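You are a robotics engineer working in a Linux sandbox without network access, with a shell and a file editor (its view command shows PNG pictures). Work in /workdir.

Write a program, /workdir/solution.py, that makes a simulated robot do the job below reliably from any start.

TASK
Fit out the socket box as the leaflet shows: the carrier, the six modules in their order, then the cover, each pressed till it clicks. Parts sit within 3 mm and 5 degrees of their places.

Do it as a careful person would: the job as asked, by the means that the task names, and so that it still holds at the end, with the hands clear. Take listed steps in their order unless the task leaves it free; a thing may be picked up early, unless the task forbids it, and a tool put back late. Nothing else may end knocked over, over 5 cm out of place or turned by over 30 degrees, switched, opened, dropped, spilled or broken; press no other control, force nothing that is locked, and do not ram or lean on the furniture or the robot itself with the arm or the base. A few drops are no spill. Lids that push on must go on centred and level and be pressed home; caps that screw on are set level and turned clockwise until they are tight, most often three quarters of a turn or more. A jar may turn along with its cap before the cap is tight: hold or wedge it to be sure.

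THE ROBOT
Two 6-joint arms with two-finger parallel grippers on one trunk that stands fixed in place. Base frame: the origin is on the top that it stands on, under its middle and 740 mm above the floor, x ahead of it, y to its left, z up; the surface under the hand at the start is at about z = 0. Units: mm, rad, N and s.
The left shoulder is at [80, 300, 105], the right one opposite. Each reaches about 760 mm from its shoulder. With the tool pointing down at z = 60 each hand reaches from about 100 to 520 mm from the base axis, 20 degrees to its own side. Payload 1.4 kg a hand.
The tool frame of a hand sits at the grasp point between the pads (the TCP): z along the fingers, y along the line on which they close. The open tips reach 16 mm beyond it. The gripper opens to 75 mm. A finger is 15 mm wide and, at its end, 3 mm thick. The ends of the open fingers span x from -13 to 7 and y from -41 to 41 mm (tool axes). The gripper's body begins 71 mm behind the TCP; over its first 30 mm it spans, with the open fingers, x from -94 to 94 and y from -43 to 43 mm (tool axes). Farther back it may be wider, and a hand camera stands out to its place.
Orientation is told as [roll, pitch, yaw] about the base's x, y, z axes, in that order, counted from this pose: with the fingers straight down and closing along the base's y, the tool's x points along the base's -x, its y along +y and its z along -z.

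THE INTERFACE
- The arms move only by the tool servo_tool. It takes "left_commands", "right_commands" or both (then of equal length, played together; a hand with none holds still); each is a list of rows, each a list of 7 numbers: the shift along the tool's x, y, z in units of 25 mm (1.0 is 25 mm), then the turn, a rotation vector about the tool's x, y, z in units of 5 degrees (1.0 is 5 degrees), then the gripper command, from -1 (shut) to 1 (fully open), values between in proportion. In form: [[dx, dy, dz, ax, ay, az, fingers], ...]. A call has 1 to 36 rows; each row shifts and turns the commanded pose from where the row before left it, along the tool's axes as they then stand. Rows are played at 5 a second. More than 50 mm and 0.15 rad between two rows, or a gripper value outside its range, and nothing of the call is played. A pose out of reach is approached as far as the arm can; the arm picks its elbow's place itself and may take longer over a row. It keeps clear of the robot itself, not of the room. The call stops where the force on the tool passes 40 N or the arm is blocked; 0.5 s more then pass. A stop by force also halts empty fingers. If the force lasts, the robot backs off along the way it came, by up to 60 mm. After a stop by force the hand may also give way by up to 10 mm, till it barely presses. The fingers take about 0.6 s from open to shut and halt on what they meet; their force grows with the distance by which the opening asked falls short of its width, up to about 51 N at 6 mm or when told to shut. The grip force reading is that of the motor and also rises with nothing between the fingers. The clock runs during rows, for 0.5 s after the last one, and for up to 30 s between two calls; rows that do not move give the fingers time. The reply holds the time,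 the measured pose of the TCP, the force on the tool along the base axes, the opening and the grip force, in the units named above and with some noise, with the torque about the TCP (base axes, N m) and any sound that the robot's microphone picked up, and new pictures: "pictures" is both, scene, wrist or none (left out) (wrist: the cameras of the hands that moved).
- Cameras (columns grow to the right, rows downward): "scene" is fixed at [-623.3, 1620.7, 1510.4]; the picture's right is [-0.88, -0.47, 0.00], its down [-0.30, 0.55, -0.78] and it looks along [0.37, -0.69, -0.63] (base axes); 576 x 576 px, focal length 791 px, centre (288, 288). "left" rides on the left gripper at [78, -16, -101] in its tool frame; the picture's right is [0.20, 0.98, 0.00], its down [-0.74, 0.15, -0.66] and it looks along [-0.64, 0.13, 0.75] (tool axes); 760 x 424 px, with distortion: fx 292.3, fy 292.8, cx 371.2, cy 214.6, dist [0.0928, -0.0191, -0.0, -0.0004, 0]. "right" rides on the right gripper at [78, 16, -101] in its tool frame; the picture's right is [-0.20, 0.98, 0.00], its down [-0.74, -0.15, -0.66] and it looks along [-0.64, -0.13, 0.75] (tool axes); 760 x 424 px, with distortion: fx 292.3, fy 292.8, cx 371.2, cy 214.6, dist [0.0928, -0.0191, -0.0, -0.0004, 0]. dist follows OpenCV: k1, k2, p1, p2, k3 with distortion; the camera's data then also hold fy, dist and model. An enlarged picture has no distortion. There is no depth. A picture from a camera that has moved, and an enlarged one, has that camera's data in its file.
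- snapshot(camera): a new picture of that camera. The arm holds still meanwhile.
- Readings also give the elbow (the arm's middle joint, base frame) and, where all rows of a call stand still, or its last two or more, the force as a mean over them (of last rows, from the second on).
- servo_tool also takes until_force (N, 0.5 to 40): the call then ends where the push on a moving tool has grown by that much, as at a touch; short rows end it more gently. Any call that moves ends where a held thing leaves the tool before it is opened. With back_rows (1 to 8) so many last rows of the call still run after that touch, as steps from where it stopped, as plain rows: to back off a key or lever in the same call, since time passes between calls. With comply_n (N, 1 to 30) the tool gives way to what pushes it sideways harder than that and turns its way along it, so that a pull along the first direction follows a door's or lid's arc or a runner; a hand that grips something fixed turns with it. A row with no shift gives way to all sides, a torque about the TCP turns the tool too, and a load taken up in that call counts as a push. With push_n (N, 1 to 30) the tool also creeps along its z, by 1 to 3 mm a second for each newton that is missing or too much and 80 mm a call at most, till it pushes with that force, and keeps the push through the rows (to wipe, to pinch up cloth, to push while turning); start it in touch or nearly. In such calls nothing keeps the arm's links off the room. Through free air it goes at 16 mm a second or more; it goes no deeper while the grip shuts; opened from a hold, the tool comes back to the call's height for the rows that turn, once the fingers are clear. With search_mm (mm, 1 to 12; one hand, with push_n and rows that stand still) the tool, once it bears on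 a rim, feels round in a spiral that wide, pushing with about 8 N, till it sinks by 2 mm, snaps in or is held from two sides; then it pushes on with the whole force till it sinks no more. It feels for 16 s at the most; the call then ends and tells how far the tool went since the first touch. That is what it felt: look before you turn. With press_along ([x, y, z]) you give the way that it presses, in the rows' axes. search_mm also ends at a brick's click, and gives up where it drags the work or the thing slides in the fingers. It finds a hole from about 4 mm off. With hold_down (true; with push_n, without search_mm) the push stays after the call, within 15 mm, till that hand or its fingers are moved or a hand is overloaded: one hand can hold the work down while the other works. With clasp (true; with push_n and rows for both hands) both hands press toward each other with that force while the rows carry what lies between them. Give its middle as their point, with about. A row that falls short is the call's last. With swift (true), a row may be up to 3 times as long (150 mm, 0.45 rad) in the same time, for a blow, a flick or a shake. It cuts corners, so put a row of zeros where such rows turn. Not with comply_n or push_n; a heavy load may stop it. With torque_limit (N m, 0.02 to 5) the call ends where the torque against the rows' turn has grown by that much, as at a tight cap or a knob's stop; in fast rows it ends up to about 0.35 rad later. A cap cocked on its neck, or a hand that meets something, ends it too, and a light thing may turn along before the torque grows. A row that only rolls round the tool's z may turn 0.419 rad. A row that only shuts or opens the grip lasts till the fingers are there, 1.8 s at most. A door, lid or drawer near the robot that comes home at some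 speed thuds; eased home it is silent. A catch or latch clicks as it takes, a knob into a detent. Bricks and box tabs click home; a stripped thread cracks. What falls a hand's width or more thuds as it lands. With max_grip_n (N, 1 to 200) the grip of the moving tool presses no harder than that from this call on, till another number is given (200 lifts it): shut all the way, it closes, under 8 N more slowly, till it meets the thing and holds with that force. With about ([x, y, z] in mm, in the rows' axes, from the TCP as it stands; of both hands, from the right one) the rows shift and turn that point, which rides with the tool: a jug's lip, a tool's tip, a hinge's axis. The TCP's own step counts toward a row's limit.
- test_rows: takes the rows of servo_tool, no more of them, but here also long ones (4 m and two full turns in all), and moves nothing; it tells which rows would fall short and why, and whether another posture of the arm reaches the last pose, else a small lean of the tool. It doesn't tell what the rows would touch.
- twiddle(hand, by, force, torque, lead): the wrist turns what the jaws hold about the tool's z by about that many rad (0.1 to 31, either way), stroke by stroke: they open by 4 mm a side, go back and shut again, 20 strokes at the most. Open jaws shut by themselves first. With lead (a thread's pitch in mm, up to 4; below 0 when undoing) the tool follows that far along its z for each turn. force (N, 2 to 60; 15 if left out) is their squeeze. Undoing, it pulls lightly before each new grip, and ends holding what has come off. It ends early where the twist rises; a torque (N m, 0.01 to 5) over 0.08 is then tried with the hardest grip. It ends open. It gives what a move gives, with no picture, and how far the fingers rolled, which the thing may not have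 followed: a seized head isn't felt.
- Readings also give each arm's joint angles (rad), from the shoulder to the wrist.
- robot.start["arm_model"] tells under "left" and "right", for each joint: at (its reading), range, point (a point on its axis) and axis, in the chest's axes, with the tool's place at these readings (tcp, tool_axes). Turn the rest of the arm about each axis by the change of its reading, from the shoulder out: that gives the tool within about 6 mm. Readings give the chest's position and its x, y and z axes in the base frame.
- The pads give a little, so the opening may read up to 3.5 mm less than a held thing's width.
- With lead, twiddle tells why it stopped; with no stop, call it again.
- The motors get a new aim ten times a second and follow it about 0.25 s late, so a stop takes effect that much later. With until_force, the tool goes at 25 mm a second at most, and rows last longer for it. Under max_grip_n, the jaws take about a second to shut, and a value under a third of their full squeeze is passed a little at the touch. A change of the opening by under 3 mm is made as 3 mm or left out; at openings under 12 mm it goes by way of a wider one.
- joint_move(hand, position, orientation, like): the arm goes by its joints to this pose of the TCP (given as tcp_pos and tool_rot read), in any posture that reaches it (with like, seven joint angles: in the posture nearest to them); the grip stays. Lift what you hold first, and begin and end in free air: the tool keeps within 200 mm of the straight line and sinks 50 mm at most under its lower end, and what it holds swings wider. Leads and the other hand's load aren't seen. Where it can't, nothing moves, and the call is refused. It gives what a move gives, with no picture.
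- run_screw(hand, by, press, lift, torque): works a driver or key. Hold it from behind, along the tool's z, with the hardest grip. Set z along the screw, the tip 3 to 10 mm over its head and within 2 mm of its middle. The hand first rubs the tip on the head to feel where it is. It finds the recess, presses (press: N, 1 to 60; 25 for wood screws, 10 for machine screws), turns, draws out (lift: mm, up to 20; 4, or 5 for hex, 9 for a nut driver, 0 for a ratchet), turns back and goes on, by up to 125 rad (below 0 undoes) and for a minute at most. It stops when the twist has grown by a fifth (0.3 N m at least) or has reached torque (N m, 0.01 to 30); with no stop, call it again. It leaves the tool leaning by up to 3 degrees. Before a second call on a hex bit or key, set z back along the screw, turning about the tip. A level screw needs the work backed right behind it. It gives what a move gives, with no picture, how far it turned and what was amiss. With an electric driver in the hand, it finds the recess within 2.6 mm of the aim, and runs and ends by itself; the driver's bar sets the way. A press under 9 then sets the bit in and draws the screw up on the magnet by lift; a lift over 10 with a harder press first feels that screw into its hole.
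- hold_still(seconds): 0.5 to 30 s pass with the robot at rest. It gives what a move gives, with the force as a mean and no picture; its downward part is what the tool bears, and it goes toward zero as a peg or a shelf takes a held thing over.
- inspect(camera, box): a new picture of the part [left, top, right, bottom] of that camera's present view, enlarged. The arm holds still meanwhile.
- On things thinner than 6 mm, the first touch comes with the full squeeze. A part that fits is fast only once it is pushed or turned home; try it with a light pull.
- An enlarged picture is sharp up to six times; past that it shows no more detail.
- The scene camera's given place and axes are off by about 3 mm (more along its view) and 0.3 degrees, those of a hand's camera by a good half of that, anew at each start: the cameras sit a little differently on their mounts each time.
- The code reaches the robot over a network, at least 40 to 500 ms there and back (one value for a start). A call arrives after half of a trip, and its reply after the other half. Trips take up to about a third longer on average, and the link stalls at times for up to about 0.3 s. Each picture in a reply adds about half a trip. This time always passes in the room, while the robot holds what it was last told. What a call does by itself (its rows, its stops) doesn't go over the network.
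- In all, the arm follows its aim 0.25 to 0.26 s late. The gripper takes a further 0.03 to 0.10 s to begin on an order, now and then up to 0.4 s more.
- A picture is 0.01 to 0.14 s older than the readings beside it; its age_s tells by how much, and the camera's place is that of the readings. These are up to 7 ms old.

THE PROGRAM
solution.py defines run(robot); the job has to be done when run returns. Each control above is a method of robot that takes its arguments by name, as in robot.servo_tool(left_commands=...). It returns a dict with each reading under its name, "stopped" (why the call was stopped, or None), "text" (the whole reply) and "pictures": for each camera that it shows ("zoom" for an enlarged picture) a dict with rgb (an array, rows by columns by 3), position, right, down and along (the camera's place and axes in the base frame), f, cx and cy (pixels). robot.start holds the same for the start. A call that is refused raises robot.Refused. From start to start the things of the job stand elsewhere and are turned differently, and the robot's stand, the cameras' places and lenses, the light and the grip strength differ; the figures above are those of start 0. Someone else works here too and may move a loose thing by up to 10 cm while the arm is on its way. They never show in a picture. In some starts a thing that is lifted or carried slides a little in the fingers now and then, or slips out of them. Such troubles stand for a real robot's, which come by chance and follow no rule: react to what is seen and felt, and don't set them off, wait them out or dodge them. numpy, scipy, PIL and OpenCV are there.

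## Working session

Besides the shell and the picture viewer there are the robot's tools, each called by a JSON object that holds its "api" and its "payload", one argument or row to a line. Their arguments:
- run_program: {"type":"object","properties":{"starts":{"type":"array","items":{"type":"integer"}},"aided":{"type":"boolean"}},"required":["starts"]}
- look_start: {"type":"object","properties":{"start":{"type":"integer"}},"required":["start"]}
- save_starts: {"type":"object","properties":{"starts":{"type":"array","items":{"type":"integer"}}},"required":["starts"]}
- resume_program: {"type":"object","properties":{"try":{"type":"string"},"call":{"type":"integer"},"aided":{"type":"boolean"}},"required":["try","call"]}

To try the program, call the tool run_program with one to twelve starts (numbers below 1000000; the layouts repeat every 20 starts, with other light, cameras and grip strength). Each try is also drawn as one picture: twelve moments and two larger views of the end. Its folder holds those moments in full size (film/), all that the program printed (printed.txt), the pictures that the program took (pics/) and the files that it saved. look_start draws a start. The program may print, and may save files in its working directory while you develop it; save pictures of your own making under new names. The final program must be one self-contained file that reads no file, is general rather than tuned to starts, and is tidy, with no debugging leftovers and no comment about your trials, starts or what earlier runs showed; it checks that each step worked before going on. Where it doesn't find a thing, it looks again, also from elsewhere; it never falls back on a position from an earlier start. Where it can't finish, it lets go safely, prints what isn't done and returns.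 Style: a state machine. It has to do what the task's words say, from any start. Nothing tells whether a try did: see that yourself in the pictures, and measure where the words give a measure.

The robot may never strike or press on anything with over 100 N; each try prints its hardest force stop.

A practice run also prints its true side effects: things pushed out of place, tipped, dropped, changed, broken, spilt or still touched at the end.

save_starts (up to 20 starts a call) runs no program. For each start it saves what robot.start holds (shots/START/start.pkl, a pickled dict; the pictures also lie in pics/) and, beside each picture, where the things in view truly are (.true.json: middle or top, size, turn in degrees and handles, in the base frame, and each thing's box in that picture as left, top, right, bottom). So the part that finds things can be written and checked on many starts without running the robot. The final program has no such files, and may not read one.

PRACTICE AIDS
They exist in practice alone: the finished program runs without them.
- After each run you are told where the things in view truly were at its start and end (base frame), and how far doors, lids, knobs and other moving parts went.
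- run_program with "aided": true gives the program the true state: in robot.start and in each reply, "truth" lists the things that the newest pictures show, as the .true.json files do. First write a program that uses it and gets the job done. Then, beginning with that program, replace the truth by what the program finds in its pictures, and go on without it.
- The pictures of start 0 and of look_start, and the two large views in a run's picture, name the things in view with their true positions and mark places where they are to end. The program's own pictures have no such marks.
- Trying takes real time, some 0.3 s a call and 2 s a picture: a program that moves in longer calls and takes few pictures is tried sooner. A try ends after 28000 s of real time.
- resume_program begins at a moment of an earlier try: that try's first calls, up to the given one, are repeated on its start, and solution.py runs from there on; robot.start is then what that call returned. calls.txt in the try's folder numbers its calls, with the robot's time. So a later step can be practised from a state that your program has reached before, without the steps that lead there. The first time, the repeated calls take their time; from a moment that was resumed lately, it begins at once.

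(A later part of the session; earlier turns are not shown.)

```bash
cd /workdir && wc -l src/*.py && ls runs | tail -20 && cat src/p4*.py
```

```text
    96 src/p0_geom.py
   237 src/p1_shapes.py
   253 src/p2_vision.py
   225 src/p3_kin.py
   324 src/p4_find.py
   221 src/p5_arm.py
   117 src/p6_room.py
   205 src/p7_plan.py
   592 src/p8_job.py
    18 src/p9_run.py
  2288 total
045_start149
045_start150
045_start151
045_start152
045_start153
045_start154
045_start155
045_start157
045_start159
045_start160
045_start162
045_start166
046_start0
046_start12
046_start14
046_start17
046_start19
046_start3
046_start5
046_start9
# ---------------------------------------------------------------- finding things

def prior_along(frame, placed, sigmas):
    """A fit's prior, given as spreads along and about the axes of a frame."""
    axes = np.kron(np.eye(2), frame[:3, :3].T @ placed[:3, :3])
    return axes.T @ np.diag(np.asarray(sigmas, float) ** -2) @ axes


def about_middle(shape, middle, rotations):
    return [pose(rotation, middle - rotation @ shape.centre) for rotation in rotations]


def seek(view, shape, guesses, radius, sigmas, keep=3, frame=np.eye(4)):
    """Fits of the shape within the radius of the guesses, the best first."""
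    grain = 1.0 if shape.radius < 60 else 1.3 if shape.radius < 200 else 2.5
    reaches = [3 * grain, 2 * grain, 1.2 * grain, 0.7 * grain, 0.4 * grain]
    fits = [Fit(view, shape, start, prior_along(frame, start, sigmas), reaches)
            for start in slide(view, shape, guesses, radius, grain, keep)]
    return sorted(fits, key=lambda fit: -fit.score)


def seek_near(view, shape, placed, radius, swing, sigmas):
    """Seeks a shape whose turn about the upright is known to within the swing."""
    step = 2.5 / shape.radius
    angles = np.arange(-int(swing / step), int(swing / step) + 1) * step
    guesses = about_middle(shape, carry(placed, shape.centre), turns(2, angles) @ placed[:3, :3])
    return seek(view, shape, guesses, radius, sigmas, 3 if swing else 1)[0]


def seek_widely(view, shape, placed, radius, swing, rng):
    """Seeks a large shape whose tilt and depth are unsure too: from guesses strewn round the pose and round the best fit."""
    sigmas, spreads = (30, 30, 15, 0.06, 0.06, 0.1), (7, 7, 7, 2 * DEG, 2 * DEG, 3 * DEG)
    best = seek_near(view, shape, placed, radius, swing, sigmas)
    for k in range(4):
        if best.edges < 0.72:
            guesses = [nudged(placed if k % 2 else best.pose, step, shape.centre) for step in rng.normal(size=(30, 6)) * spreads]
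            starts = [best.pose] + slide(view, shape, guesses, radius, 1.3, 2)
            best = best_of([best] + [Fit(view, shape, start, sigmas, (12, 9, 7, 5, 4, 3, 2, 1.5, 1, 0.5)) for start in starts])
    return best


def track(view, shape, placed, radius, swing, sigmas, frame=np.eye(4)):
    """Fits a shape that is likely still where it was, or else has been pushed a little."""
    def fit_from(start):
        return Fit(view, shape, start, prior_along(frame, start, sigmas), (3, 2, 1.3, 0.8, 0.5))

    steady = fit_from(placed)
    if not radius:
        return steady
    found = seek_near(view, shape, placed, radius, swing, (radius, radius, 5, 0.05, 0.05, 0.1)).pose
    spin = turn_of(found[:3, :3] @ placed[:3, :3].T)[2]
    eye, old, new = view.camera[:3, 3], carry(placed, shape.centre), carry(found, shape.centre)
    level = eye + (new - eye) * (old - eye)[2] / min((new - eye)[2], -1)
    pushed = fit_from(about_middle(shape, level, [turns(2, spin) @ placed[:3, :3]])[0])
    return pushed if pushed.edges > steady.edges + 0.05 else steady


def seek_module(view, part, middle, radius, leaning=True):
    """Seeks a module that may lie in any way."""
    guesses = about_middle(part.shape, middle, part.attitudes(leaning))
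    return seek(view, part.shape, guesses, radius, (25, 25, 10, 0.25, 0.25, 0.3), 10 if leaning else 6)


def in_fingers(view, part, tool, grasp):
    """Fits of a held part: one as it was last seen to sit, and the best one if it may have slid."""
    placed, sigmas = tool @ inverse(grasp), (4, 2, 3, 0.03, 0.15, 0.03)
    steady = Fit(view, part.shape, placed, np.repeat([0.01, 0.0002], 3), (0.8, 0.5))
    fit = Fit(view, part.shape, placed, prior_along(tool, placed, sigmas), (3, 2, 1.3, 0.8, 0.5))
    for step, count in ((2 if part.frame else 6, 3), (3 if part.frame else 8, 11)):
        swings = sorted(np.arange(-count, count + 1) * step * DEG, key=abs)
        guesses = [nudged(tool, np.r_[0, 0, 0, swing * EY], PAD) @ inverse(grasp) for swing in swings]
        slid = seek(view, part.shape, guesses, 3 * count, sigmas, 3, tool)[0]
        fit = slid if slid.merit > fit.merit + 0.04 else fit
        if max(fit.merit, steady.merit) > 0.5:
            break
    return steady, fit


def fused(fits):
    """The pose on which several fits of one thing agree best."""
    first, centre, weights = fits[0].pose, fits[0].shape.centre, [fit.weight() for fit in fits]
    pull = sum(weight @ step_between(first, fit.pose, centre) for weight, fit in zip(weights, fits))
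    return nudged(first, np.linalg.solve(sum(weights), pull), centre)


def pins_across(views, part, placed):
    """Whether, by these and the earlier looks, a socket's pin holes lie along its y, where they should lie along its x."""
    darkness = np.zeros(2)
    for view, (k, axis) in product(views if part.socket else (), enumerate((EX, EY))):
        eye = carry(inverse(placed), view.camera[:3, 3])
        for hole in (BOWL_FLOOR * EZ + side * 9.5 * axis for side in (1, -1)):
            mouth = hole + (eye - hole) * (CAP_TOP - BOWL_FLOOR) / (eye[2] - BOWL_FLOOR)
            ring = turns(2, np.arange(8) * np.pi / 4) @ EX
            pixels = view.pixels(carry(placed, np.vstack([hole + ring, hole + 4.5 * ring])))
            if eye[2] > 60 and length(mouth[:2]) < 18 and view.shows(pixels).all():
                light = np.log(sample(view.image, pixels).max(1) + 10)
                darkness[k] += np.median(light[8:]) - np.median(light[:8])
    evidence = min(part.pin_evidence, 1.5) + darkness[0] - darkness[1]
    part.pin_evidence = -evidence if evidence < -0.3 else evidence
    return evidence < -0.3


def best_views(views, shape, placed, count):
    """The views that show the most of a shape, and from nearest."""
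    middle = carry(placed, shape.centre)
    merits = [view.share_shown(shape, placed) ** 2 * unit(view.camera[:3, 3] - middle)[2] / (view.grain(middle) + 0.3)
              for view in views]
    return [views[k] for k in np.argsort(merits)[::-1][:count] if merits[k] > 0.02]


class TopMap:
    """Edges and paints of several views, laid together on the level plane at one height."""

    CELL, CORNER, CELLS = 2.5, np.array([-90.0, -760.0]), (308, 620)

    def __init__(self, views, height, earlier=None):
        """With earlier views, only the paints that have appeared since then are kept."""
        self.views, self.height = views, height
        xs, ys = (self.CORNER[k] + self.CELL * np.arange(self.CELLS[k]) for k in (0, 1))
        self.points = points = np.dstack([*np.meshgrid(xs, ys), np.full(self.CELLS[::-1], height)]).astype(np.float32)
        from_foot = np.hypot(points[..., 0] - 60, np.abs(points[..., 1]) - 300)
        self.in_reach = (from_foot < 540) & (points[..., 0] > (-90 if earlier else 105))
        total = np.zeros(self.CELLS[::-1] + (2 + len(PAINTS),), np.float32)
        weights = np.full(self.CELLS[::-1], 0.004, np.float32)
        for view in views:
            local = carry(inverse(view.camera).astype(np.float32), points)
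            pixels, steep = view.project(local), (view.camera[2, 3] - height) / length(local)
            seen = view.shows(pixels) & (local[..., 2] > 20) & (steep > 0.33)
            if seen.any():
                left, top, wide, high = cv2.boundingRect(seen.astype(np.uint8))
                window = np.s_[top:top + high, left:left + wide]
                fine = cv2.GaussianBlur(view.image, (0, 0), 0.3 * self.CELL / view.grain(points[seen].mean(0)))
                image = sample(fine, pixels[window])
                weight = (seen * (steep / (np.abs(local[..., 2]) / view.focal[0] + 0.3)) ** 3)[window]
                layers = np.dstack([edge_field(image, (~seen[window]).astype(np.uint8)), paint_shares(image, view.wood)])
                total[window] += layers * weight[..., None]
                weights[window] += weight
        self.layers = total / weights[..., None]
        if earlier:
            before = cv2.dilate(TopMap(earlier, height).layers, np.ones((3, 3), np.uint8))
            self.layers[..., 2:] = np.maximum(self.layers - before, 0)[..., 2:]

    def peaks(self, score, count, apart):
        """Indices and places of the highest peaks."""
        score, out = score.copy(), []
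        for _ in range(count):
            row, column = np.unravel_index(score.argmax(), score.shape)
            out.append(((row, column), self.CORNER + self.CELL * np.array([column, row])))
            cv2.circle(score, (int(column), int(row)), int(apart / self.CELL), -9, -1)
        return out

    def blobs(self, paint, count):
        """The middles of the strongest blobs of a paint."""
        layer = np.ascontiguousarray(self.layers[..., 2 + PAINTS.index(paint)])
        score = (cv2.GaussianBlur(layer, (0, 0), 3.5) - cv2.GaussianBlur(layer, (0, 0), 12)) * self.in_reach
        return [np.r_[place, self.height] for index, place in self.peaks(score, count, 30) if score[index] > 0.02]

    def within(self, point, radius):
        return length(self.points[..., :2] - point[:2]) < radius

    def places(self, shape, level, yaws, count, zone=1):
        """Likely poses of a level shape whose edges at that level lie in this map's plane."""
        chosen = (np.abs(shape.points[:, 2] - level) < 6) & (np.abs(shape.tangents[:, 2]) < 0.95)
        spots = shape.spot_points[np.abs(shape.spot_points[:, 2] - level) < 6]
        channels = [0, 1] + ([2 + shape.spot_paints[0]] if len(spots) else [])
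        half = int(shape.radius / self.CELL) + 2
        layers = cv2.GaussianBlur(np.ascontiguousarray(self.layers[..., channels]), (0, 0), 1.0)
        layers = np.pad(layers, ((half, half), (half, half), (0, 0)))
        scores = []
        for rotation in turns(2, yaws):
            template = np.zeros((2 * half + 1, 2 * half + 1, len(channels)), np.float32)
            column, row, _ = (shape.points[chosen] @ rotation.T / self.CELL + half).round().astype(int).T
            np.add.at(template[..., :2], (row, column), doubled(shape.tangents[chosen] @ rotation.T) / len(row))
            if len(spots):
                column, row, _ = (spots @ rotation.T / self.CELL + half).round().astype(int).T
                template[row, column, 2] = 0.3 / len(row)
            scores.append(cv2.matchTemplate(layers, template, cv2.TM_CCORR))
        best = np.argmax(scores, axis=0)
        return [flat_pose(*place, self.height - level, yaws[best[index]])
                for index, place in self.peaks(np.max(scores, axis=0) * zone, count, 20)]


def best_of(fits):
    return max((fit for fit in fits if fit is not None), key=lambda fit: fit.score, default=None)


def find_level(views, top_map, shape, level, yaws, sigmas, count=3):
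    """The best fit of a flat-lying shape anywhere in the map."""
    return best_of(seek_near(view, shape, placed, 12, 2.5 * DEG, sigmas)
                   for placed in top_map.places(shape, level, yaws, count) for view in best_views(views, shape, placed, 2))


def find_box(view, shape):
    """The best fit of the box in one view, either way round."""
    return best_of(seek_near(view, shape, placed @ flat_pose(0, 0, 0, end), 25, 4 * DEG, (30, 30, 12, 0.05, 0.05, 0.1))
                   for placed in TopMap([view], RIM).places(shape, RIM, np.arange(0, 180, 3) * DEG, 2) for end in (0, np.pi))


def right_way_round(views, shape, placed):
    """The box's pose or that with its ends swapped: the orange gland and the label tell which."""
    ends, votes = [placed, placed @ HALF_TURN], 0
    for view in best_views(views, shape, placed, 6):
        near = seek_near(view, shape, placed, 60, 6 * DEG, (30, 30, 15, 0.06, 0.06, 0.1)).pose
        fits = [Fit(view, shape, near @ inverse(placed) @ end, (2, 2, 2, 0.02, 0.02, 0.02), (1.5, 1)) for end in ends]
        if best_of(fits).edges > 0.45:
            votes += fits[0].paint - fits[1].paint + 5 * (fits[0].edges - fits[1].edges)
    return ends[int(votes < 0)]


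def find_leaflet(views, shape):
    """The leaflet's pose: its foot gives the line it stands on, its panels where along that line."""
    top_map = TopMap(views, 2)
    foot = find_level(views, top_map, shape, 2, np.arange(-140, -40, 2) * DEG, (20, 20, 5, 0.02, 0.02, 0.05))
    if foot is None or foot.edges < 0.4:
        return None
    found = flat_pose(*foot.pose[:2, 3], 0, yaw_of(foot.pose))
    fits = []
    for panels in range(-2, 3):
        placed = found @ shift(100.3 * panels)
        own = [seek_near(view, shape, placed, 25, 0, (20, 20, 5, 0.02, 0.02, 0.03))
               for view in best_views(views, shape, found, 5)]
        fits.append((sum(fit.seen * (fit.edges - 0.3) for fit in own), placed))
    return max(fits, key=lambda entry: entry[0])[1]


def sightings(top_map, part):
    """Where the map's views may show a loose part: pairs of a merit and a pose."""
    shape, views = part.shape, top_map.views
    if part.frame:
        for placed in top_map.places(shape, 2 * shape.half[2], np.arange(0, 180, 3) * DEG, 3, top_map.in_reach):
            fit = best_of(seek_near(view, shape, placed, 12, 2.5 * DEG, (20, 20, 7, 0.08, 0.06, 0.1))
                          for view in best_views(views, shape, placed, 2))
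            yield [(fit.score, fit.pose)] if fit else []
        return
    for middle in top_map.blobs(part.paint, 4) + (top_map.blobs('dark', 4) if part.paint == 'white' else []):
        chosen, found = best_views(views, shape, pose(position=middle - shape.centre), 3), []
        for fit in seek_module(chosen[0], part, middle, 28, False)[:2] if chosen else []:
            others = [seek_near(view, shape, fit.pose, 20, 0, (20, 20, 7, 0.05, 0.05, 0.05)).score for view in chosen[1:]]
            found.append(((fit.score + max(others, default=0.3)) / 2, fit.pose))
        yield found


def candidates(top_maps, part, taken):
    """Poses at which a loose part may lie, the likeliest first, away from the places taken."""
    found, taken = [], list(taken)

    def fresh(least):
        for merit, placed in sorted(found, key=lambda entry: -entry[0]):
            middle = carry(placed, part.shape.centre)
            if merit > least and all(length(middle - place) > 22 for place in taken):
                taken.append(middle)
                yield placed

    for top_map in top_maps:
        for group in sightings(top_map, part):
            found += group
            yield from fresh(0.62)
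        yield from fresh(0.5)
    yield from fresh(0.15)


def recognise(views, part, guess):
    """A loose part's pose in enlarged views of its place, and how well it fits them (0 to 1)."""
    shape, best = part.shape, (0, guess)
    for view in views:
        if part.frame:
            starts = [seek_near(view, shape, guess @ shift(along), 20, 4 * DEG, (20, 20, 10, 0.2, 0.1, 0.1))
                      for along in (0, -36, 36, -72, 72)]
        else:
            starts = seek_module(view, part, carry(guess, shape.centre), 25)[:4]
        for start in starts:
            fits = [seek_near(other, shape, start.pose, 8, 0, (6, 6, 6, 0.1, 0.1, 0.1)) for other in views]
            placed = fused(fits)
            merit = np.mean([Fit(other, shape, placed, np.repeat([1.5, 0.01], 3), (2, 1.3, 0.8, 0.6)).score for other in views])
            if merit > best[0]:
                best = merit, placed
    (merit, placed), part.pin_evidence = best, 0
    return merit, placed @ QUARTER_TURN if pins_across(views, part, placed) else placed


class Calibration:
    """Works out the box's pose and the arms' errors from all sightings of the box."""

    def __init__(self, arms, box):
        self.arms, self.sightings = arms, []
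        self.place = np.r_[box[:2, 3], 0, yaw_of(box)]

    @property
    def box(self):
        return flat_pose(*self.place)

    def add(self, fit):
        view, whiten = fit.view, np.linalg.cholesky(fit.weight()).T
        self.sightings.append((view.arm, view.joints, view.camera, inverse(view.camera) @ fit.pose, fit.shape.centre, whiten))

    def misses(self, values):
        """The sightings' misses, and how far the start poses lie from where they were read."""
        box, out = flat_pose(*values[:4]), []
        for arm, calibration in zip([*self.arms, None], [*np.split(values[4:], 2), None]):
            own = [sighting[1:] for sighting in self.sightings if sighting[0] is arm]
            if own:
                joints, cameras, seen, centres, whiten = (np.array(column) for column in zip(*own))
                if arm:
                    cameras = nudged(arm.tool_at(joints, calibration), calibration[9:15]) @ arm.given_mount
                out.append((whiten @ step_between(cameras @ seen, box, centres[0])[..., None])[..., 0])
            if arm:
                out.append(step_between(arm.forward(arm.home), arm.tool_at(arm.home, calibration)) * np.repeat([0.4, 0], 3))
        return np.vstack(out)

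    def solve(self):
        values = np.concatenate([self.place] + [arm.calibration for arm in self.arms])
        weights = np.r_[0, 0, 0.1, 0, ARM_SPREADS ** -2, ARM_SPREADS ** -2]
        for tolerance in (30, 10, 5, 4):
            misses = self.misses(values)
            trust = np.repeat(1 / (1 + (length(misses) / tolerance) ** 2), 6)
            steps = np.eye(len(values)) * 1e-5
            jacobian = np.array([(self.misses(values + step) - misses).ravel() for step in steps]).T / 1e-5
            values = values - np.linalg.solve(jacobian.T @ (jacobian * trust[:, None]) + np.diag(weights + 1e-6),
                                              jacobian.T @ (trust * misses.ravel()) + weights * values)
        self.place = values[:4]
        for arm, calibration in zip(self.arms, np.split(values[4:], 2)):
            arm.calibration = calibration
```

```bash
cd /workdir && cat src/p8*.py
```

```text
# ---------------------------------------------------------------- the job

class Job:
    """The state machine. Each state does one step, checks it and returns the next state."""

    ASIDES = [(0, 0), (0, 0), (1.3, 0), (-1.3, 0), (0, 1.5), (0, -1.5), (2.5, 0), (-2.5, 0)]

    def __init__(self, robot):
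        self.robot, self.rng = robot, np.random.default_rng(0)
        self.arms = [Arm(robot, 'left'), Arm(robot, 'right')]
        self.room = Room(self.arms)
        self.arm = self.part = self.plan = self.choice = self.place = None
        self.first_views, self.along = None, 2
        self.surveys = self.searches = self.taps = self.jams_in_hold = 0

    # ------------------------------------------------------------ getting about

    def travel(self, arm, goal):
        """Takes the arm to these joint angles by a clear way, with the other arm out of the way."""
        self.park(self.arms[arm is self.arms[0]])
        self.move(arm, goal)

    def move(self, arm, goal):
        if arm.slack(goal) < -0.01:
            raise Interrupted('a pose is out of reach')
        if not arm.in_step:
            arm.get_in_step()
        obstacles = self.room.obstacles(arm, floor=85 if self.room.box_lost else 45)
        corners = arm.route(arm.q, goal, obstacles, max(arm.width, arm.opening), arm.load, self.rng)
        if corners is None:
            raise Interrupted('no clear way')
        arm.go(corners)

    def park(self, arm):
        if np.abs(arm.parked - arm.q).max() > 0.15:
            self.move(arm, arm.parked)
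            arm.in_step = False

    def sweep(self, arm):
        """Pictures of all that lies within the arm's reach."""
        views = []
        if arm.held is None:
            arm.set_fingers(0)
        for reach, height, lean, headings in ((190, 200, 14, (-55, -15, 25, 60)), (290, 215, 22, (50, 17, -17, -50))):
            for heading in headings:
                self.travel(arm, arm.outlook(heading * DEG, reach, height, lean * DEG))
                views.append(self.without_load(arm.look()))
        return views

    @staticmethod
    def without_load(view):
        arm = view.arm
        if arm.held:
            view.block(arm.held.shape.hulls(arm.tool @ inverse(arm.grasp)), 1.5)
        return view

    def viewpoints(self, arm, shape, placed, count, nearest, farthest):
        """Joint angles from which the camera sees much of a shape, as unlike each other as may be."""
        rng, n, middle = self.rng, 3000, carry(placed, shape.centre)
        rotations = (turns(0, rng.uniform(-0.6, 0.6, n)) @ turns(1, rng.uniform(-0.6, 0.6, n))
                     @ turns(2, rng.uniform(-np.pi, np.pi, n)) @ DOWN)
        rays = unit(arm.lens.rays(np.c_[rng.uniform(200, 560, n), rng.uniform(70, 170, n)])) @ arm.mount[:3, :3].T
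        offsets = rays * rng.uniform(nearest, farthest, (n, 1)) + arm.mount[:3, 3]
        joints = arm.joints_for(pose(rotations, middle - (rotations @ offsets[..., None])[..., 0]))
        joints, chosen = joints[arm.slack(joints) > 0.12], []
        if len(joints):
            cameras = arm.tool_at(joints) @ arm.mount
            sights = cameras[:, :3, 3] - middle
            shown = arm.lens.shows(arm.lens.project(carry(inverse(cameras) @ placed, shape.points[::8]))).mean(1)
            merit = shown - length(sights) / 900 + np.minimum(unit(sights)[:, 2], 0.8)
            merit[arm.clearance(joints, self.room.obstacles(arm, floor=60, planning=True), FULL_OPEN) < 25] = -9
            traits = joints if count > 3 else 2 * unit(sights)
            for _ in range(count):
                novelty = np.min([length(traits - traits[k]) for k in chosen], axis=0) if chosen else 0
                best = np.argmax(merit + 0.35 * np.minimum(novelty, 1.2))
                if merit[best] > -9:
                    chosen.append(best)
                    merit[best] = -9
        return sorted(joints[chosen], key=lambda q: q[5])

    def look_round(self):
        """Pictures of the box and of the table's back from new places."""
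        views, shape = [], self.room.box_shape
        for arm in self.arms:
            for placed, count in (self.room.box, 3), (shift(20, arm.sign * 150), 1), (shift(20, arm.sign * 480), 1):
                for goal in self.viewpoints(arm, shape, placed, count, 250, 400):
                    self.travel(arm, goal)
                    views.append(arm.look())
        return views

    # ------------------------------------------------------------ looking

    def scene_view(self, middle, half):
        wide = View.of(self.robot.start['pictures']['scene'])
        box = frame_round(wide.pixels(middle + CORNERS * half), wide.size)
        return View.of(self.robot.inspect(camera='scene', box=box)['pictures']['zoom'])

    def locate_box(self, views):
        """Finds the box anywhere in the views."""
        shape, best = self.room.assembly(), None
        for view in best_views(views, shape, shift(270, 50), 9):
            best = best_of([best, find_box(view, shape)])
            if best.edges > 0.6 and best.seen > 0.6:
                break
        if best is None or best.edges < 0.45:
            raise Interrupted('the box is not in sight')
        self.room.box = right_way_round(views, shape, flat_pose(*best.pose[:2, 3], 0, yaw_of(best.pose)))

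    def calibrate(self, views):
        """Calibrates the arms on the box, from the views given and from more that are taken for it."""
        room, shape = self.room, self.room.box_shape
        calibration = Calibration(self.arms, room.box)

        def sight(view):
            known = sum(sighting[0] is view.arm for sighting in calibration.sightings) > 1
            room.update_views([view])
            fit = seek_widely(view, shape, room.box, 30 if known else 70, (3 if known else 7) * DEG, self.rng)
            good = fit.edges > max(0.63 - 0.03 * self.surveys, 0.5) and fit.seen > 0.4
            self.note('sight', good, fit)
            if good:
                calibration.add(fit)
                calibration.solve()
                room.box = calibration.box
            return good

        for arm in self.arms:
            for view in best_views([view for view in views if view.arm is arm], shape, room.box, 4):
                sight(view)
        for arm in self.arms:
            failures = 0
            for goal in self.viewpoints(arm, shape, room.box, 8, 200, 420):
                self.travel(arm, goal)
                failures += not sight(arm.look_at(carry(room.box, shape.corners)))
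                if failures > 2:
                    raise Interrupted('the box is not where it was')
        room.update_views(views)
        room.box_height = room.box[2, 3]

    def study(self, part, guess):
        """Looks closely at a place from two sides; notes the part's pose if it lies there."""
        shape, views = part.shape, []
        middle = carry(guess, shape.centre)
        for arm in sorted(self.arms, key=lambda arm: length(arm.base - middle)):
            for goal in [] if views or arm.held else self.viewpoints(arm, shape, guess, 2, 190, 400):
                self.travel(arm, goal)
                views.append(arm.look_at(middle + (carry(guess, shape.corners) - middle) * (1.2 if part.frame else 1.7)))
        merit, placed = recognise(views, part, guess) if views else (0, None)
        self.note('study', part, merit, placed, views, guess)
        found = merit > 0.42 and (not self.room.over_box(part, placed) or part.lifted and merit > 0.5)
        if found:
            part.pose, part.in_doubt = placed, False
        return found

    def note(self, *what):
        pass

    def find_parts(self, views):
        """Finds each loose part that is no longer where it was seen, on the table or else on the box."""
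        room = self.room
        for part in room.loose:
            fits = [track(view, part.shape, part.pose, 8, 0, (3, 3, 2, 0.02, 0.02, 0.05))
                    for view in best_views(views, part.shape, part.pose, 3)]
            if max((fit.score for fit in fits), default=0) < 0.45 and not self.study(part, part.pose):
                part.pose = None
        for part in sorted(room.missing, key=lambda part: (not part.frame, part.paint in ('white', 'dark'), part.paint == 'dark')):
            taken = [other.middle for other in room.parts if other.pose is not None and not other.frame and not part.frame]
            guesses = candidates(self.top_maps(views, part), part, taken + part.shunned)
            for guess in islice((guess for guess in guesses if part.lifted or not room.over_box(part, guess)), 6):
                if self.study(part, guess):
                    break
            part.shunned = []

    def top_maps(self, views, part):
        """Maps to seek a part in: of the table, of what is new on it and, if it may have fallen there, on the box."""
        room = self.room
        yield TopMap(room.masked(views, True), 23)
        heights = (23, 40, RIM + part.entry / 2 + 8 * (part is room.parts[-1]))
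        for height in heights[:3 if part.lifted else 1 if self.first_views else 0]:
            yield TopMap(room.masked(views, False), height, self.first_views)

    def watch(self, arm, part, rises=(0,)):
        """Fits a loose part anew from where the hand is; it may lie higher than thought by one of the rises."""
        view = arm.look_at(part.middle + (carry(part.pose, part.shape.corners) - part.middle) * (1.1 if part.frame else 1.5))
        self.room.block_nearer(view, part)
        view.screens = [(self.room.assembly(), self.room.box)]

        def fit_near(placed):
            return track(view, part.shape, placed, 12, (3 if part.frame else 10) * DEG, (8, 8, 3, 0.05, 0.05, 0.15))

        fit = max((fit_near(shift(z=rise) @ part.pose) for rise in rises), key=lambda fit: fit.merit)
        for placed in [fit.pose @ shift(along) for along in (PITCH, -PITCH) if part.frame and fit.merit < 0.65]:
            other = fit_near(placed)
            fit = other if other.merit > fit.merit + 0.1 else fit
        self.note('watch', part, fit.merit, fit.pose, [view], part.pose)
        if fit.edges * (0.65 + 0.35 * fit.paint) < 0.5 or fit.seen < 0.15:
            part.in_doubt = True
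            raise Interrupted(f'the {part.name} is not as it was')
        part.pose = fit.pose @ QUARTER_TURN if pins_across([view], part, fit.pose) else fit.pose

    def check_hold(self, arm, doubt=0.0):
        """Checks that the part is still in the fingers, and sees how it sits there.

        Against a cluttered ground, a new fit has to beat the old one by the doubt.
        """
        part = arm.held
        if arm.emptied:
            raise Interrupted(f'the {part.name} is not in the fingers')
        view = arm.look_at(carry(arm.tool @ inverse(arm.grasp), part.shape.corners + CORNERS * 8))
        view.blocked, view.screens = view.behind_fingers, [(self.room.assembly(), self.room.box)]
        steady, fit = in_fingers(view, part, arm.tool, arm.grasp)
        self.note('hold', part, fit.merit, fit.pose, [view], steady.pose, steady.merit)
        if fit.edges > 0.4 and fit.merit > steady.merit * (1 + doubt) - 0.02:
            arm.grasp = inverse(fit.pose) @ arm.tool
            if pins_across([view], part, fit.pose):
                arm.grasp = QUARTER_TURN @ arm.grasp
                raise Interrupted(f'the {part.name} is held crosswise')

    def watch_box(self, arm, along=2.0, covered=None):
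        """Fits the box anew from where the hand is; its place along its length is known to within that much."""
        room, shape = self.room, self.room.assembly()
        view = self.without_load(arm.look_at(carry(room.box, shape.corners)))
        if covered:
            view.block(covered.shape.hulls(covered.pose), 2)
        level = flat_pose(*room.box[:2, 3], room.box_height, yaw_of(room.box))
        sigmas, last = (along, 2, 1, 0.002, 0.002, 0.01), shift(z=room.box[2, 3] - room.box_height) @ level
        fit = track(view, shape, level, 8 if along > 1 else 0, 1.5 * DEG, sigmas, level)
        for aside in (0, 2.5, -2.5) if fit.edges < 0.62 else ():
            other = track(view, shape, last @ shift(y=aside), 0, 0, sigmas, level)
            fit = other if other.edges > fit.edges + 0.04 else fit
        self.note('box', self.part or room.parts[0], fit.edges, fit.pose, [view], room.box)
        if fit.edges < 0.4 or fit.seen < 0.08:
            room.box_lost = True
            raise Interrupted('the box is not where it was')
        room.box = fit.pose

    # ------------------------------------------------------------ states

    def survey(self):
        """Looks over the table, finds the box, calibrates the arms on it and finds the rest."""
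        room, views = self.room, []
        self.surveys += 1
        for arm in self.arms:
            arm.calibration = np.zeros(len(ARM_SPREADS))
            self.park(arm)
        scene = [self.scene_view((270, 50, 30), (140, 210, 0)), self.scene_view((540, 80, 130), (60, 350, 130))]
        table = np.array(list(product(range(120, 400, 10), range(-450, 450, 10), [0.0])))
        for arm in self.arms:
            own = self.sweep(arm)
            arm.tint = np.median(np.vstack([sample(view.image, view.pixels(table))[
                view.shows(view.pixels(table)) & (length(table - view.camera[:3, 3]) < 450)] for view in own]), axis=0)
            for view in own:
                view.balance(arm.tint)
            views += own
        self.locate_box(views + scene[:1])
        self.calibrate(views)
        room.leaflet = find_leaflet(views + scene[1:], room.leaflet_shape)
        if room.leaflet is None:
            raise Interrupted('the leaflet is not in sight')
        self.find_parts(views)
        room.find_boards(room.masked(views, True))
        self.note('survey', views)
        self.first_views = views
        return self.choose

    def search(self):
        """Looks for the box and the parts again."""
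        room = self.room
        views = [view for arm in self.arms for view in self.sweep(arm)]
        shape = room.assembly()
        fits = [track(view, shape, room.box, 8, 0, (3, 3, 2, 0.003, 0.003, 0.01)) for view in best_views(views, shape, room.box, 3)]
        if room.box_lost or max((fit.edges for fit in fits), default=0) < 0.5:
            self.locate_box(views)
            room.box_lost = False
            for arm in self.arms:
                for goal in self.viewpoints(arm, shape, room.box, 1, 200, 420):
                    self.travel(arm, goal)
                    self.watch_box(arm)
        if not any(arm.held for arm in self.arms):
            self.find_parts(views + (self.look_round() if self.searches else []))
            self.searches = self.searches + 1 if room.missing else 0
            if room.missing:
                raise Interrupted(f'the {room.missing[0].name} is not in sight')
        return self.choose

    def choose(self):
        """Picks the next part, or one that is in its way, and the arm and grasp to take it with."""
        room, part = self.room, self.room.next_part
        if part is None:
            return None
        if room.box_lost:
            return self.search
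        for arm in self.arms:
            if arm.held:
                self.arm, self.part, self.plan = arm, arm.held, Plan(room, arm.held)
                return self.carry
        if any(other.in_doubt for other in room.loose):
            return self.recheck
        if part.pose is None or room.missing and self.searches < 2:
            return self.search
        for daring in 0.0, 9.0:
            for arm in self.arms:
                arm.daring = daring
            plan = self.way_to(part)
            costs = plan.choices()
            if costs.min() < 25:
                break
        if costs.min() > 40:
            plan = min(plan, plan.with_nips(), key=lambda plan: plan.choices().min())
            costs = plan.choices()
        if costs.min() == np.inf:
            part.in_doubt = True
            raise Interrupted(f'the {part.name} is out of reach')
        side, self.choice = np.unravel_index(costs.argmin(), costs.shape)
        self.arm, self.part, self.plan = self.arms[side], plan.part, plan
        self.note('choice', costs.min())
        return self.pick

    def way_to(self, part):
        """The plan for a part, or for a neighbour that had better be moved out of its way first."""
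        plan = Plan(self.room, part)
        cost = plan.choices().min()
        near = sorted(self.room.loose, key=lambda other: length(other.middle - part.middle))[1:4]
        for group in [[other] for other in near] + [near]:
            if cost > 20 + plan.choices(group).min():
                clearing = min((Plan(self.room, other) for other in group), key=lambda other: other.choices().min())
                if clearing.choices().min() < min(cost, 60):
                    return clearing
        return plan

    def recheck(self):
        """Takes a closer look at the parts that did not show as expected; one that keeps doing so is sought elsewhere."""
        for part in self.room.loose:
            if part.in_doubt:
                part.doubts += 1
                if part.doubts % 4 == 0:
                    part.shunned = [part.middle]
                if part.shunned or not self.study(part, part.pose):
                    part.pose = None
        return self.choose

    def pick(self):
        """Comes over the part, looks, goes down, grips and lifts."""
        arm, part, grasps = self.arm, self.part, self.plan.grasps
        width = grasps.widths[self.choice]
        part.failed_grasps.append(part.pose @ grasps.poses[self.choice])
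        self.travel(arm, arm.joints_for(hover_over(part.pose @ grasps.poses[self.choice])))
        arm.set_fingers(min(width + FINGER_ROOM, FULL_OPEN))
        self.watch(arm, part)
        goal, costs = part.pose @ grasps.poses[self.choice], self.plan.choices()
        if not self.close_by(arm, hover_over(goal), 20) or not costs[self.arms.index(arm), self.choice] < costs.min() + 8:
            return self.choose
        arm.line(hover_over(goal, 30))
        arm.line(hover_over(goal, 18))
        self.watch(arm, part)
        goal = part.pose @ grasps.poses[self.choice]
        if not self.close_by(arm, hover_over(goal, 18), 8):
            arm.line(hover_over(arm.tool, 27))
            return self.choose
        arm.line(hover_over(goal, 13))
        arm.settle(hover_over(goal, 13), PAD, 25, 1.2)
        arm.line(goal, 6)
        arm.settle(goal, PAD, 25, 1.2)
        miss = carry(goal, PAD) - carry(arm.tool, PAD)
        self.note('down', miss)
        if length(miss) > 4:
            raise Interrupted(f'the fingers did not get round the {part.name}')
        arm.set_fingers(0)
        self.note('grip', arm.width, width)
        if not max(width - 5, 0.5) < arm.width < width + 2.5:
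            part.in_doubt = True
            raise Interrupted(f'the fingers did not close on the {part.name}')
        part.lifted, part.doubts, self.jams_in_hold = True, 0, 0
        arm.held, arm.held_width, arm.grasp = part, arm.width, inverse(part.pose) @ arm.tool
        arm.line(hover_over(arm.tool))
        self.check_hold(arm)
        part.failed_grasps.clear()
        return self.carry

    @staticmethod
    def close_by(arm, goal, reach):
        way = step_between(arm.tool, goal)
        return length(way[:3]) < reach and length(way[3:]) < reach * DEG

    def carry(self):
        """Decides between taking the part to its seat and setting it down for a better grasp."""
        arm, part = self.arm, self.part
        twins = np.array([arm.grasp, HALF_TURN @ arm.grasp])
        costs = self.plan.seat_costs(arm, twins, np.full(2, arm.width))
        upright = arm.grasp[2, 2] < -np.cos(38 * DEG) and abs(arm.grasp[1, 1]) > 0.9
        central = (np.abs(carry(arm.grasp, PAD)[:2]) < (Grasps.OFF_CENTRE if part.frame else 0.45 * part.shape.half[0], 10)).all()
        seating = costs.min() + 2 * self.jams_in_hold if upright and central and part is self.room.next_part else np.inf
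        if seating > self.plan.setting_down:
            cost, self.place = self.plan.best_place(arm)
            self.note('carry', seating, cost)
            if cost < seating:
                return self.set_down
        if seating == np.inf:
            raise Interrupted(f'there is no place for the {part.name}')
        arm.grasp = twins[costs.argmin()]
        return self.approach

    def set_down(self):
        """Sets the part down, lets go and sees how it stands."""
        arm, part = self.arm, self.part
        self.travel(arm, arm.joints_for(hover_over(self.place @ arm.grasp)))
        self.check_hold(arm)
        goal = self.place @ arm.grasp
        arm.line(hover_over(goal, 8))
        arm.line(hover_over(goal, -1), 4)
        arm.relax()
        part.pose, part.moves = arm.tool @ inverse(arm.grasp), part.moves + 1
        self.let_go(arm, HOVER, 45 if part.frame and part.pose[2, 2] < 0.9 else 0)
        self.watch(arm, part)
        return self.choose

    @staticmethod
    def let_go(arm, rise, retreat=0):
        arm.held = None
        arm.set_fingers(min(arm.held_width + FINGER_ROOM + 2, FULL_OPEN))
        if retreat:
            arm.line(arm.tool @ shift(z=-retreat))
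        arm.line(hover_over(arm.tool, rise))

    def over_seat(self, height, along=0.0):
        """The tool's pose with the part that high over its seat; once it has jammed, a little to a new side each time."""
        part = self.part
        x, y = self.ASIDES[part.jams % len(self.ASIDES)]
        return self.room.box @ shift(x + along + part.berth, y, height) @ part.seat @ self.arm.grasp

    def side_stops(self):
        """Joint angles on either side of the box from which the part shows against the plainest ground, the better first."""
        arm, part, room, stops = self.arm, self.part, self.room, []
        obstacles, clutter = room.obstacles(arm, planning=True), Obstacles(room.standing_blocks(), -1000)
        corners = carry(inverse(arm.grasp), part.shape.corners)
        behind = np.linspace(corners, 2 * corners - arm.mount[:3, 3], 6).reshape(-1, 3)
        for side in (1, -1):
            offsets = np.array(list(product((0, -50, 50), side * np.array([70, 90, 115]), (15, 45))))
            tools = pose(position=offsets @ room.box[:3, :3].T) @ self.over_seat(part.entry)
            joints = arm.joints_for(tools)
            fine = np.nonzero(arm.slack(joints) > 0.03)[0]
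            fine = fine[arm.clearance(joints[fine], obstacles, arm.width, arm.load) > 15]
            if len(fine):
                plain = np.minimum(clutter.gaps(carry(tools[fine], behind)), 10).mean(1)
                merits = 20 * plain * (not part.frame) - length(offsets[fine])
                stops.append((merits.max(), joints[fine[merits.argmax()]]))
        return [joints for _, joints in sorted(stops, key=lambda stop: -stop[0])]

    def approach(self):
        """From beside the box, sees where its ends are and how the part sits in the fingers."""
        arm, part = self.arm, self.part
        stops = self.side_stops()[:2 if part.frame else 1]
        for k, goal in enumerate(stops):
            self.travel(arm, goal)
            self.watch_box(arm, 0.4 if k else 2)
        self.check_hold(arm)
        self.along = 0.2 if part.frame and stops else 2
        return self.steer

    def steer(self):
        """Brings the part just over its place, till a look shows it lined up."""
        arm, part = self.arm, self.part
        self.travel(arm, arm.joints_for(self.over_seat(part.entry)))
        for k, height in enumerate([part.entry - 3] + [part.mouth + 2.5] * 7):
            self.watch_box(arm, self.along)
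            if part.frame and k < 3:
                self.check_hold(arm, 0.1)
            foot = part.shape.corners[::2]
            miss = carry(inverse(self.over_seat(height) @ inverse(arm.grasp)) @ arm.tool @ inverse(arm.grasp), foot) - foot
            self.note('over', np.abs(miss).max(0))
            if k > 1 and np.abs(miss[:, :2]).max() < 0.6 + 0.05 * k and abs(miss[:, 2].mean()) < 2.5:
                break
            goal = self.over_seat(height)
            if length(step_between(arm.tool, goal)[:3]) > 2.5:
                arm.line(goal, 6)
            arm.settle(goal, carry(inverse(arm.grasp), np.zeros(3)), part.shape.half[0], 0.7 if k else 1.5)
        return self.lower

    def lower(self):
        """Lowers the part into its place, easing it off its neighbour's cap; if it stays too high, lifts it again."""
        arm, part = self.arm, self.part
        arm.clicked, self.taps = False, 0
        arm.line(self.over_seat(0), 4)
        self.note('lowered', arm.clicked)
        for along in 2.0, 4.0:
            if not arm.clicked and part.snug < self.height_over_seat() < part.mouth - 6:
                arm.push(8, PAD, arm.joints_for(self.over_seat(0, along)))
                self.note('pushed', 'eased', along, arm.clicked)
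        if not arm.clicked and self.height_over_seat() > part.snug + min(part.jams, 4):
            self.withdraw()
        return self.press

    def withdraw(self):
        self.part.jams += 1
        self.jams_in_hold += 1
        self.arm.line(hover_over(self.arm.tool, self.part.entry - self.height_over_seat()), 6)
        raise Interrupted(f'the {self.part.name} did not go in')

    def height_over_seat(self):
        return step_between(self.room.box @ self.part.seat, self.arm.tool @ inverse(self.arm.grasp))[2]

    def bear_down(self, tool):
        """Presses ever harder from that pose of the tool, till the part clicks."""
        arm = self.arm
        try:
            for force in (8, 14, 20, 26, 32):
                if not arm.clicked:
                    arm.push(force, PAD, arm.joints_for(tool))
                    self.note('pushed', force, arm.clicked)
            arm.relax()
        except Interrupted as reason:
            if not arm.clicked:
                print(f'The press ended early: {reason}.')

    def press(self):
        """Presses the part home through the grip, and lets go."""
        self.bear_down(self.over_seat(0))
        self.note('lowered', self.arm.clicked)
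        if not self.arm.clicked and self.height_over_seat() > 5:
            self.withdraw()
        self.part.pose, self.part.fitted = self.room.box @ self.part.seat, self.arm.clicked
        self.let_go(self.arm, 35)
        return self.verify

    def verify(self):
        """A part that has clicked is fitted. Any other is looked at, and pressed again or taken up anew."""
        arm, part = self.arm, self.part
        part.fitted = arm.clicked
        if not part.fitted:
            self.watch_box(arm, covered=part)
            self.watch(arm, part, range(0, int(part.mouth), 4))
            miss = step_between(self.room.box @ part.seat, part.pose)
            self.note('verify', miss)
            if length(miss[:2]) < 3.5 and miss[2] < 10 and length(miss[3:]) < 5 * DEG and self.taps < 2:
                return self.tap
        arm.line(hover_over(arm.tool, 20))
        return self.choose

    def tap(self):
        """Presses on the part with the fingertips: in a socket's bowl, on the carrier's middle rib, else on the rims."""
        arm, part = self.arm, self.part
        self.taps += 1
        top, opening = ((BOWL_FLOOR, 0) if part.socket else (CAP_TOP, 34) if not part.frame else
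                        (CARRIER_TOP, 20) if part.paint == 'dark' else (COVER_TOP, 50))
        rotation = self.over_seat(0)[:3, :3]
        goal = pose(rotation, carry(self.room.box @ part.seat, top * EZ) - rotation @ (1, 0, TIP))
        above = 16 if part.socket else 7
        arm.line(hover_over(goal, above + 8))
        arm.set_fingers(opening)
        arm.line(hover_over(goal, above), 6)
        arm.settle(hover_over(goal, above), PAD, 25, 1.0)
        arm.line(goal, 4)
        self.bear_down(goal)
        part.pose, part.fitted = self.room.box @ part.seat, arm.clicked
        arm.line(hover_over(goal, above + 15))
        arm.set_fingers(min(arm.held_width + FINGER_ROOM, FULL_OPEN))
        return self.verify

    def recover(self):
        """Frees the hands after a setback."""
        for arm in self.arms:
            self.free_hand(arm)
        return self.choose if self.first_views else self.survey

    @staticmethod
    def free_hand(arm):
        """Notes a part that has slipped out, lets go of a grip that did not take, and raises the hand."""
        if arm.held and arm.emptied:
            arm.held.pose, arm.held = None, None
        if arm.held is None and arm.opening == 0 and arm.width > 0.5:
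            arm.set_fingers(min(arm.width + FINGER_ROOM, FULL_OPEN))
        if arm.tool[2, 3] < 115:
            with suppress(Interrupted):
                arm.line(hover_over(arm.tool, min(45, 125 - arm.tool[2, 3])))

    def finish(self):
        """Sets down what is still held, takes the hands away and tells what is left to do."""
        for arm in self.arms:
            for step in (self.free_hand, self.put_away, self.park):
                try:
                    step(arm)
                except Interrupted as reason:
                    print(f'The {arm.side} arm could not clear away: {reason}.')
        left = [part.name for part in self.room.parts if not part.fitted]
        print('Not fitted: ' + ', '.join(left) + '.' if left else 'All parts are fitted.')

    def put_away(self, arm):
        if arm.held:
            self.arm, self.part = arm, arm.held
            self.place = Plan(self.room, arm.held).best_place(arm)[1]
            if self.place is None:
                raise Interrupted(f'there is no place for the {arm.held.name}')
            self.set_down()
```

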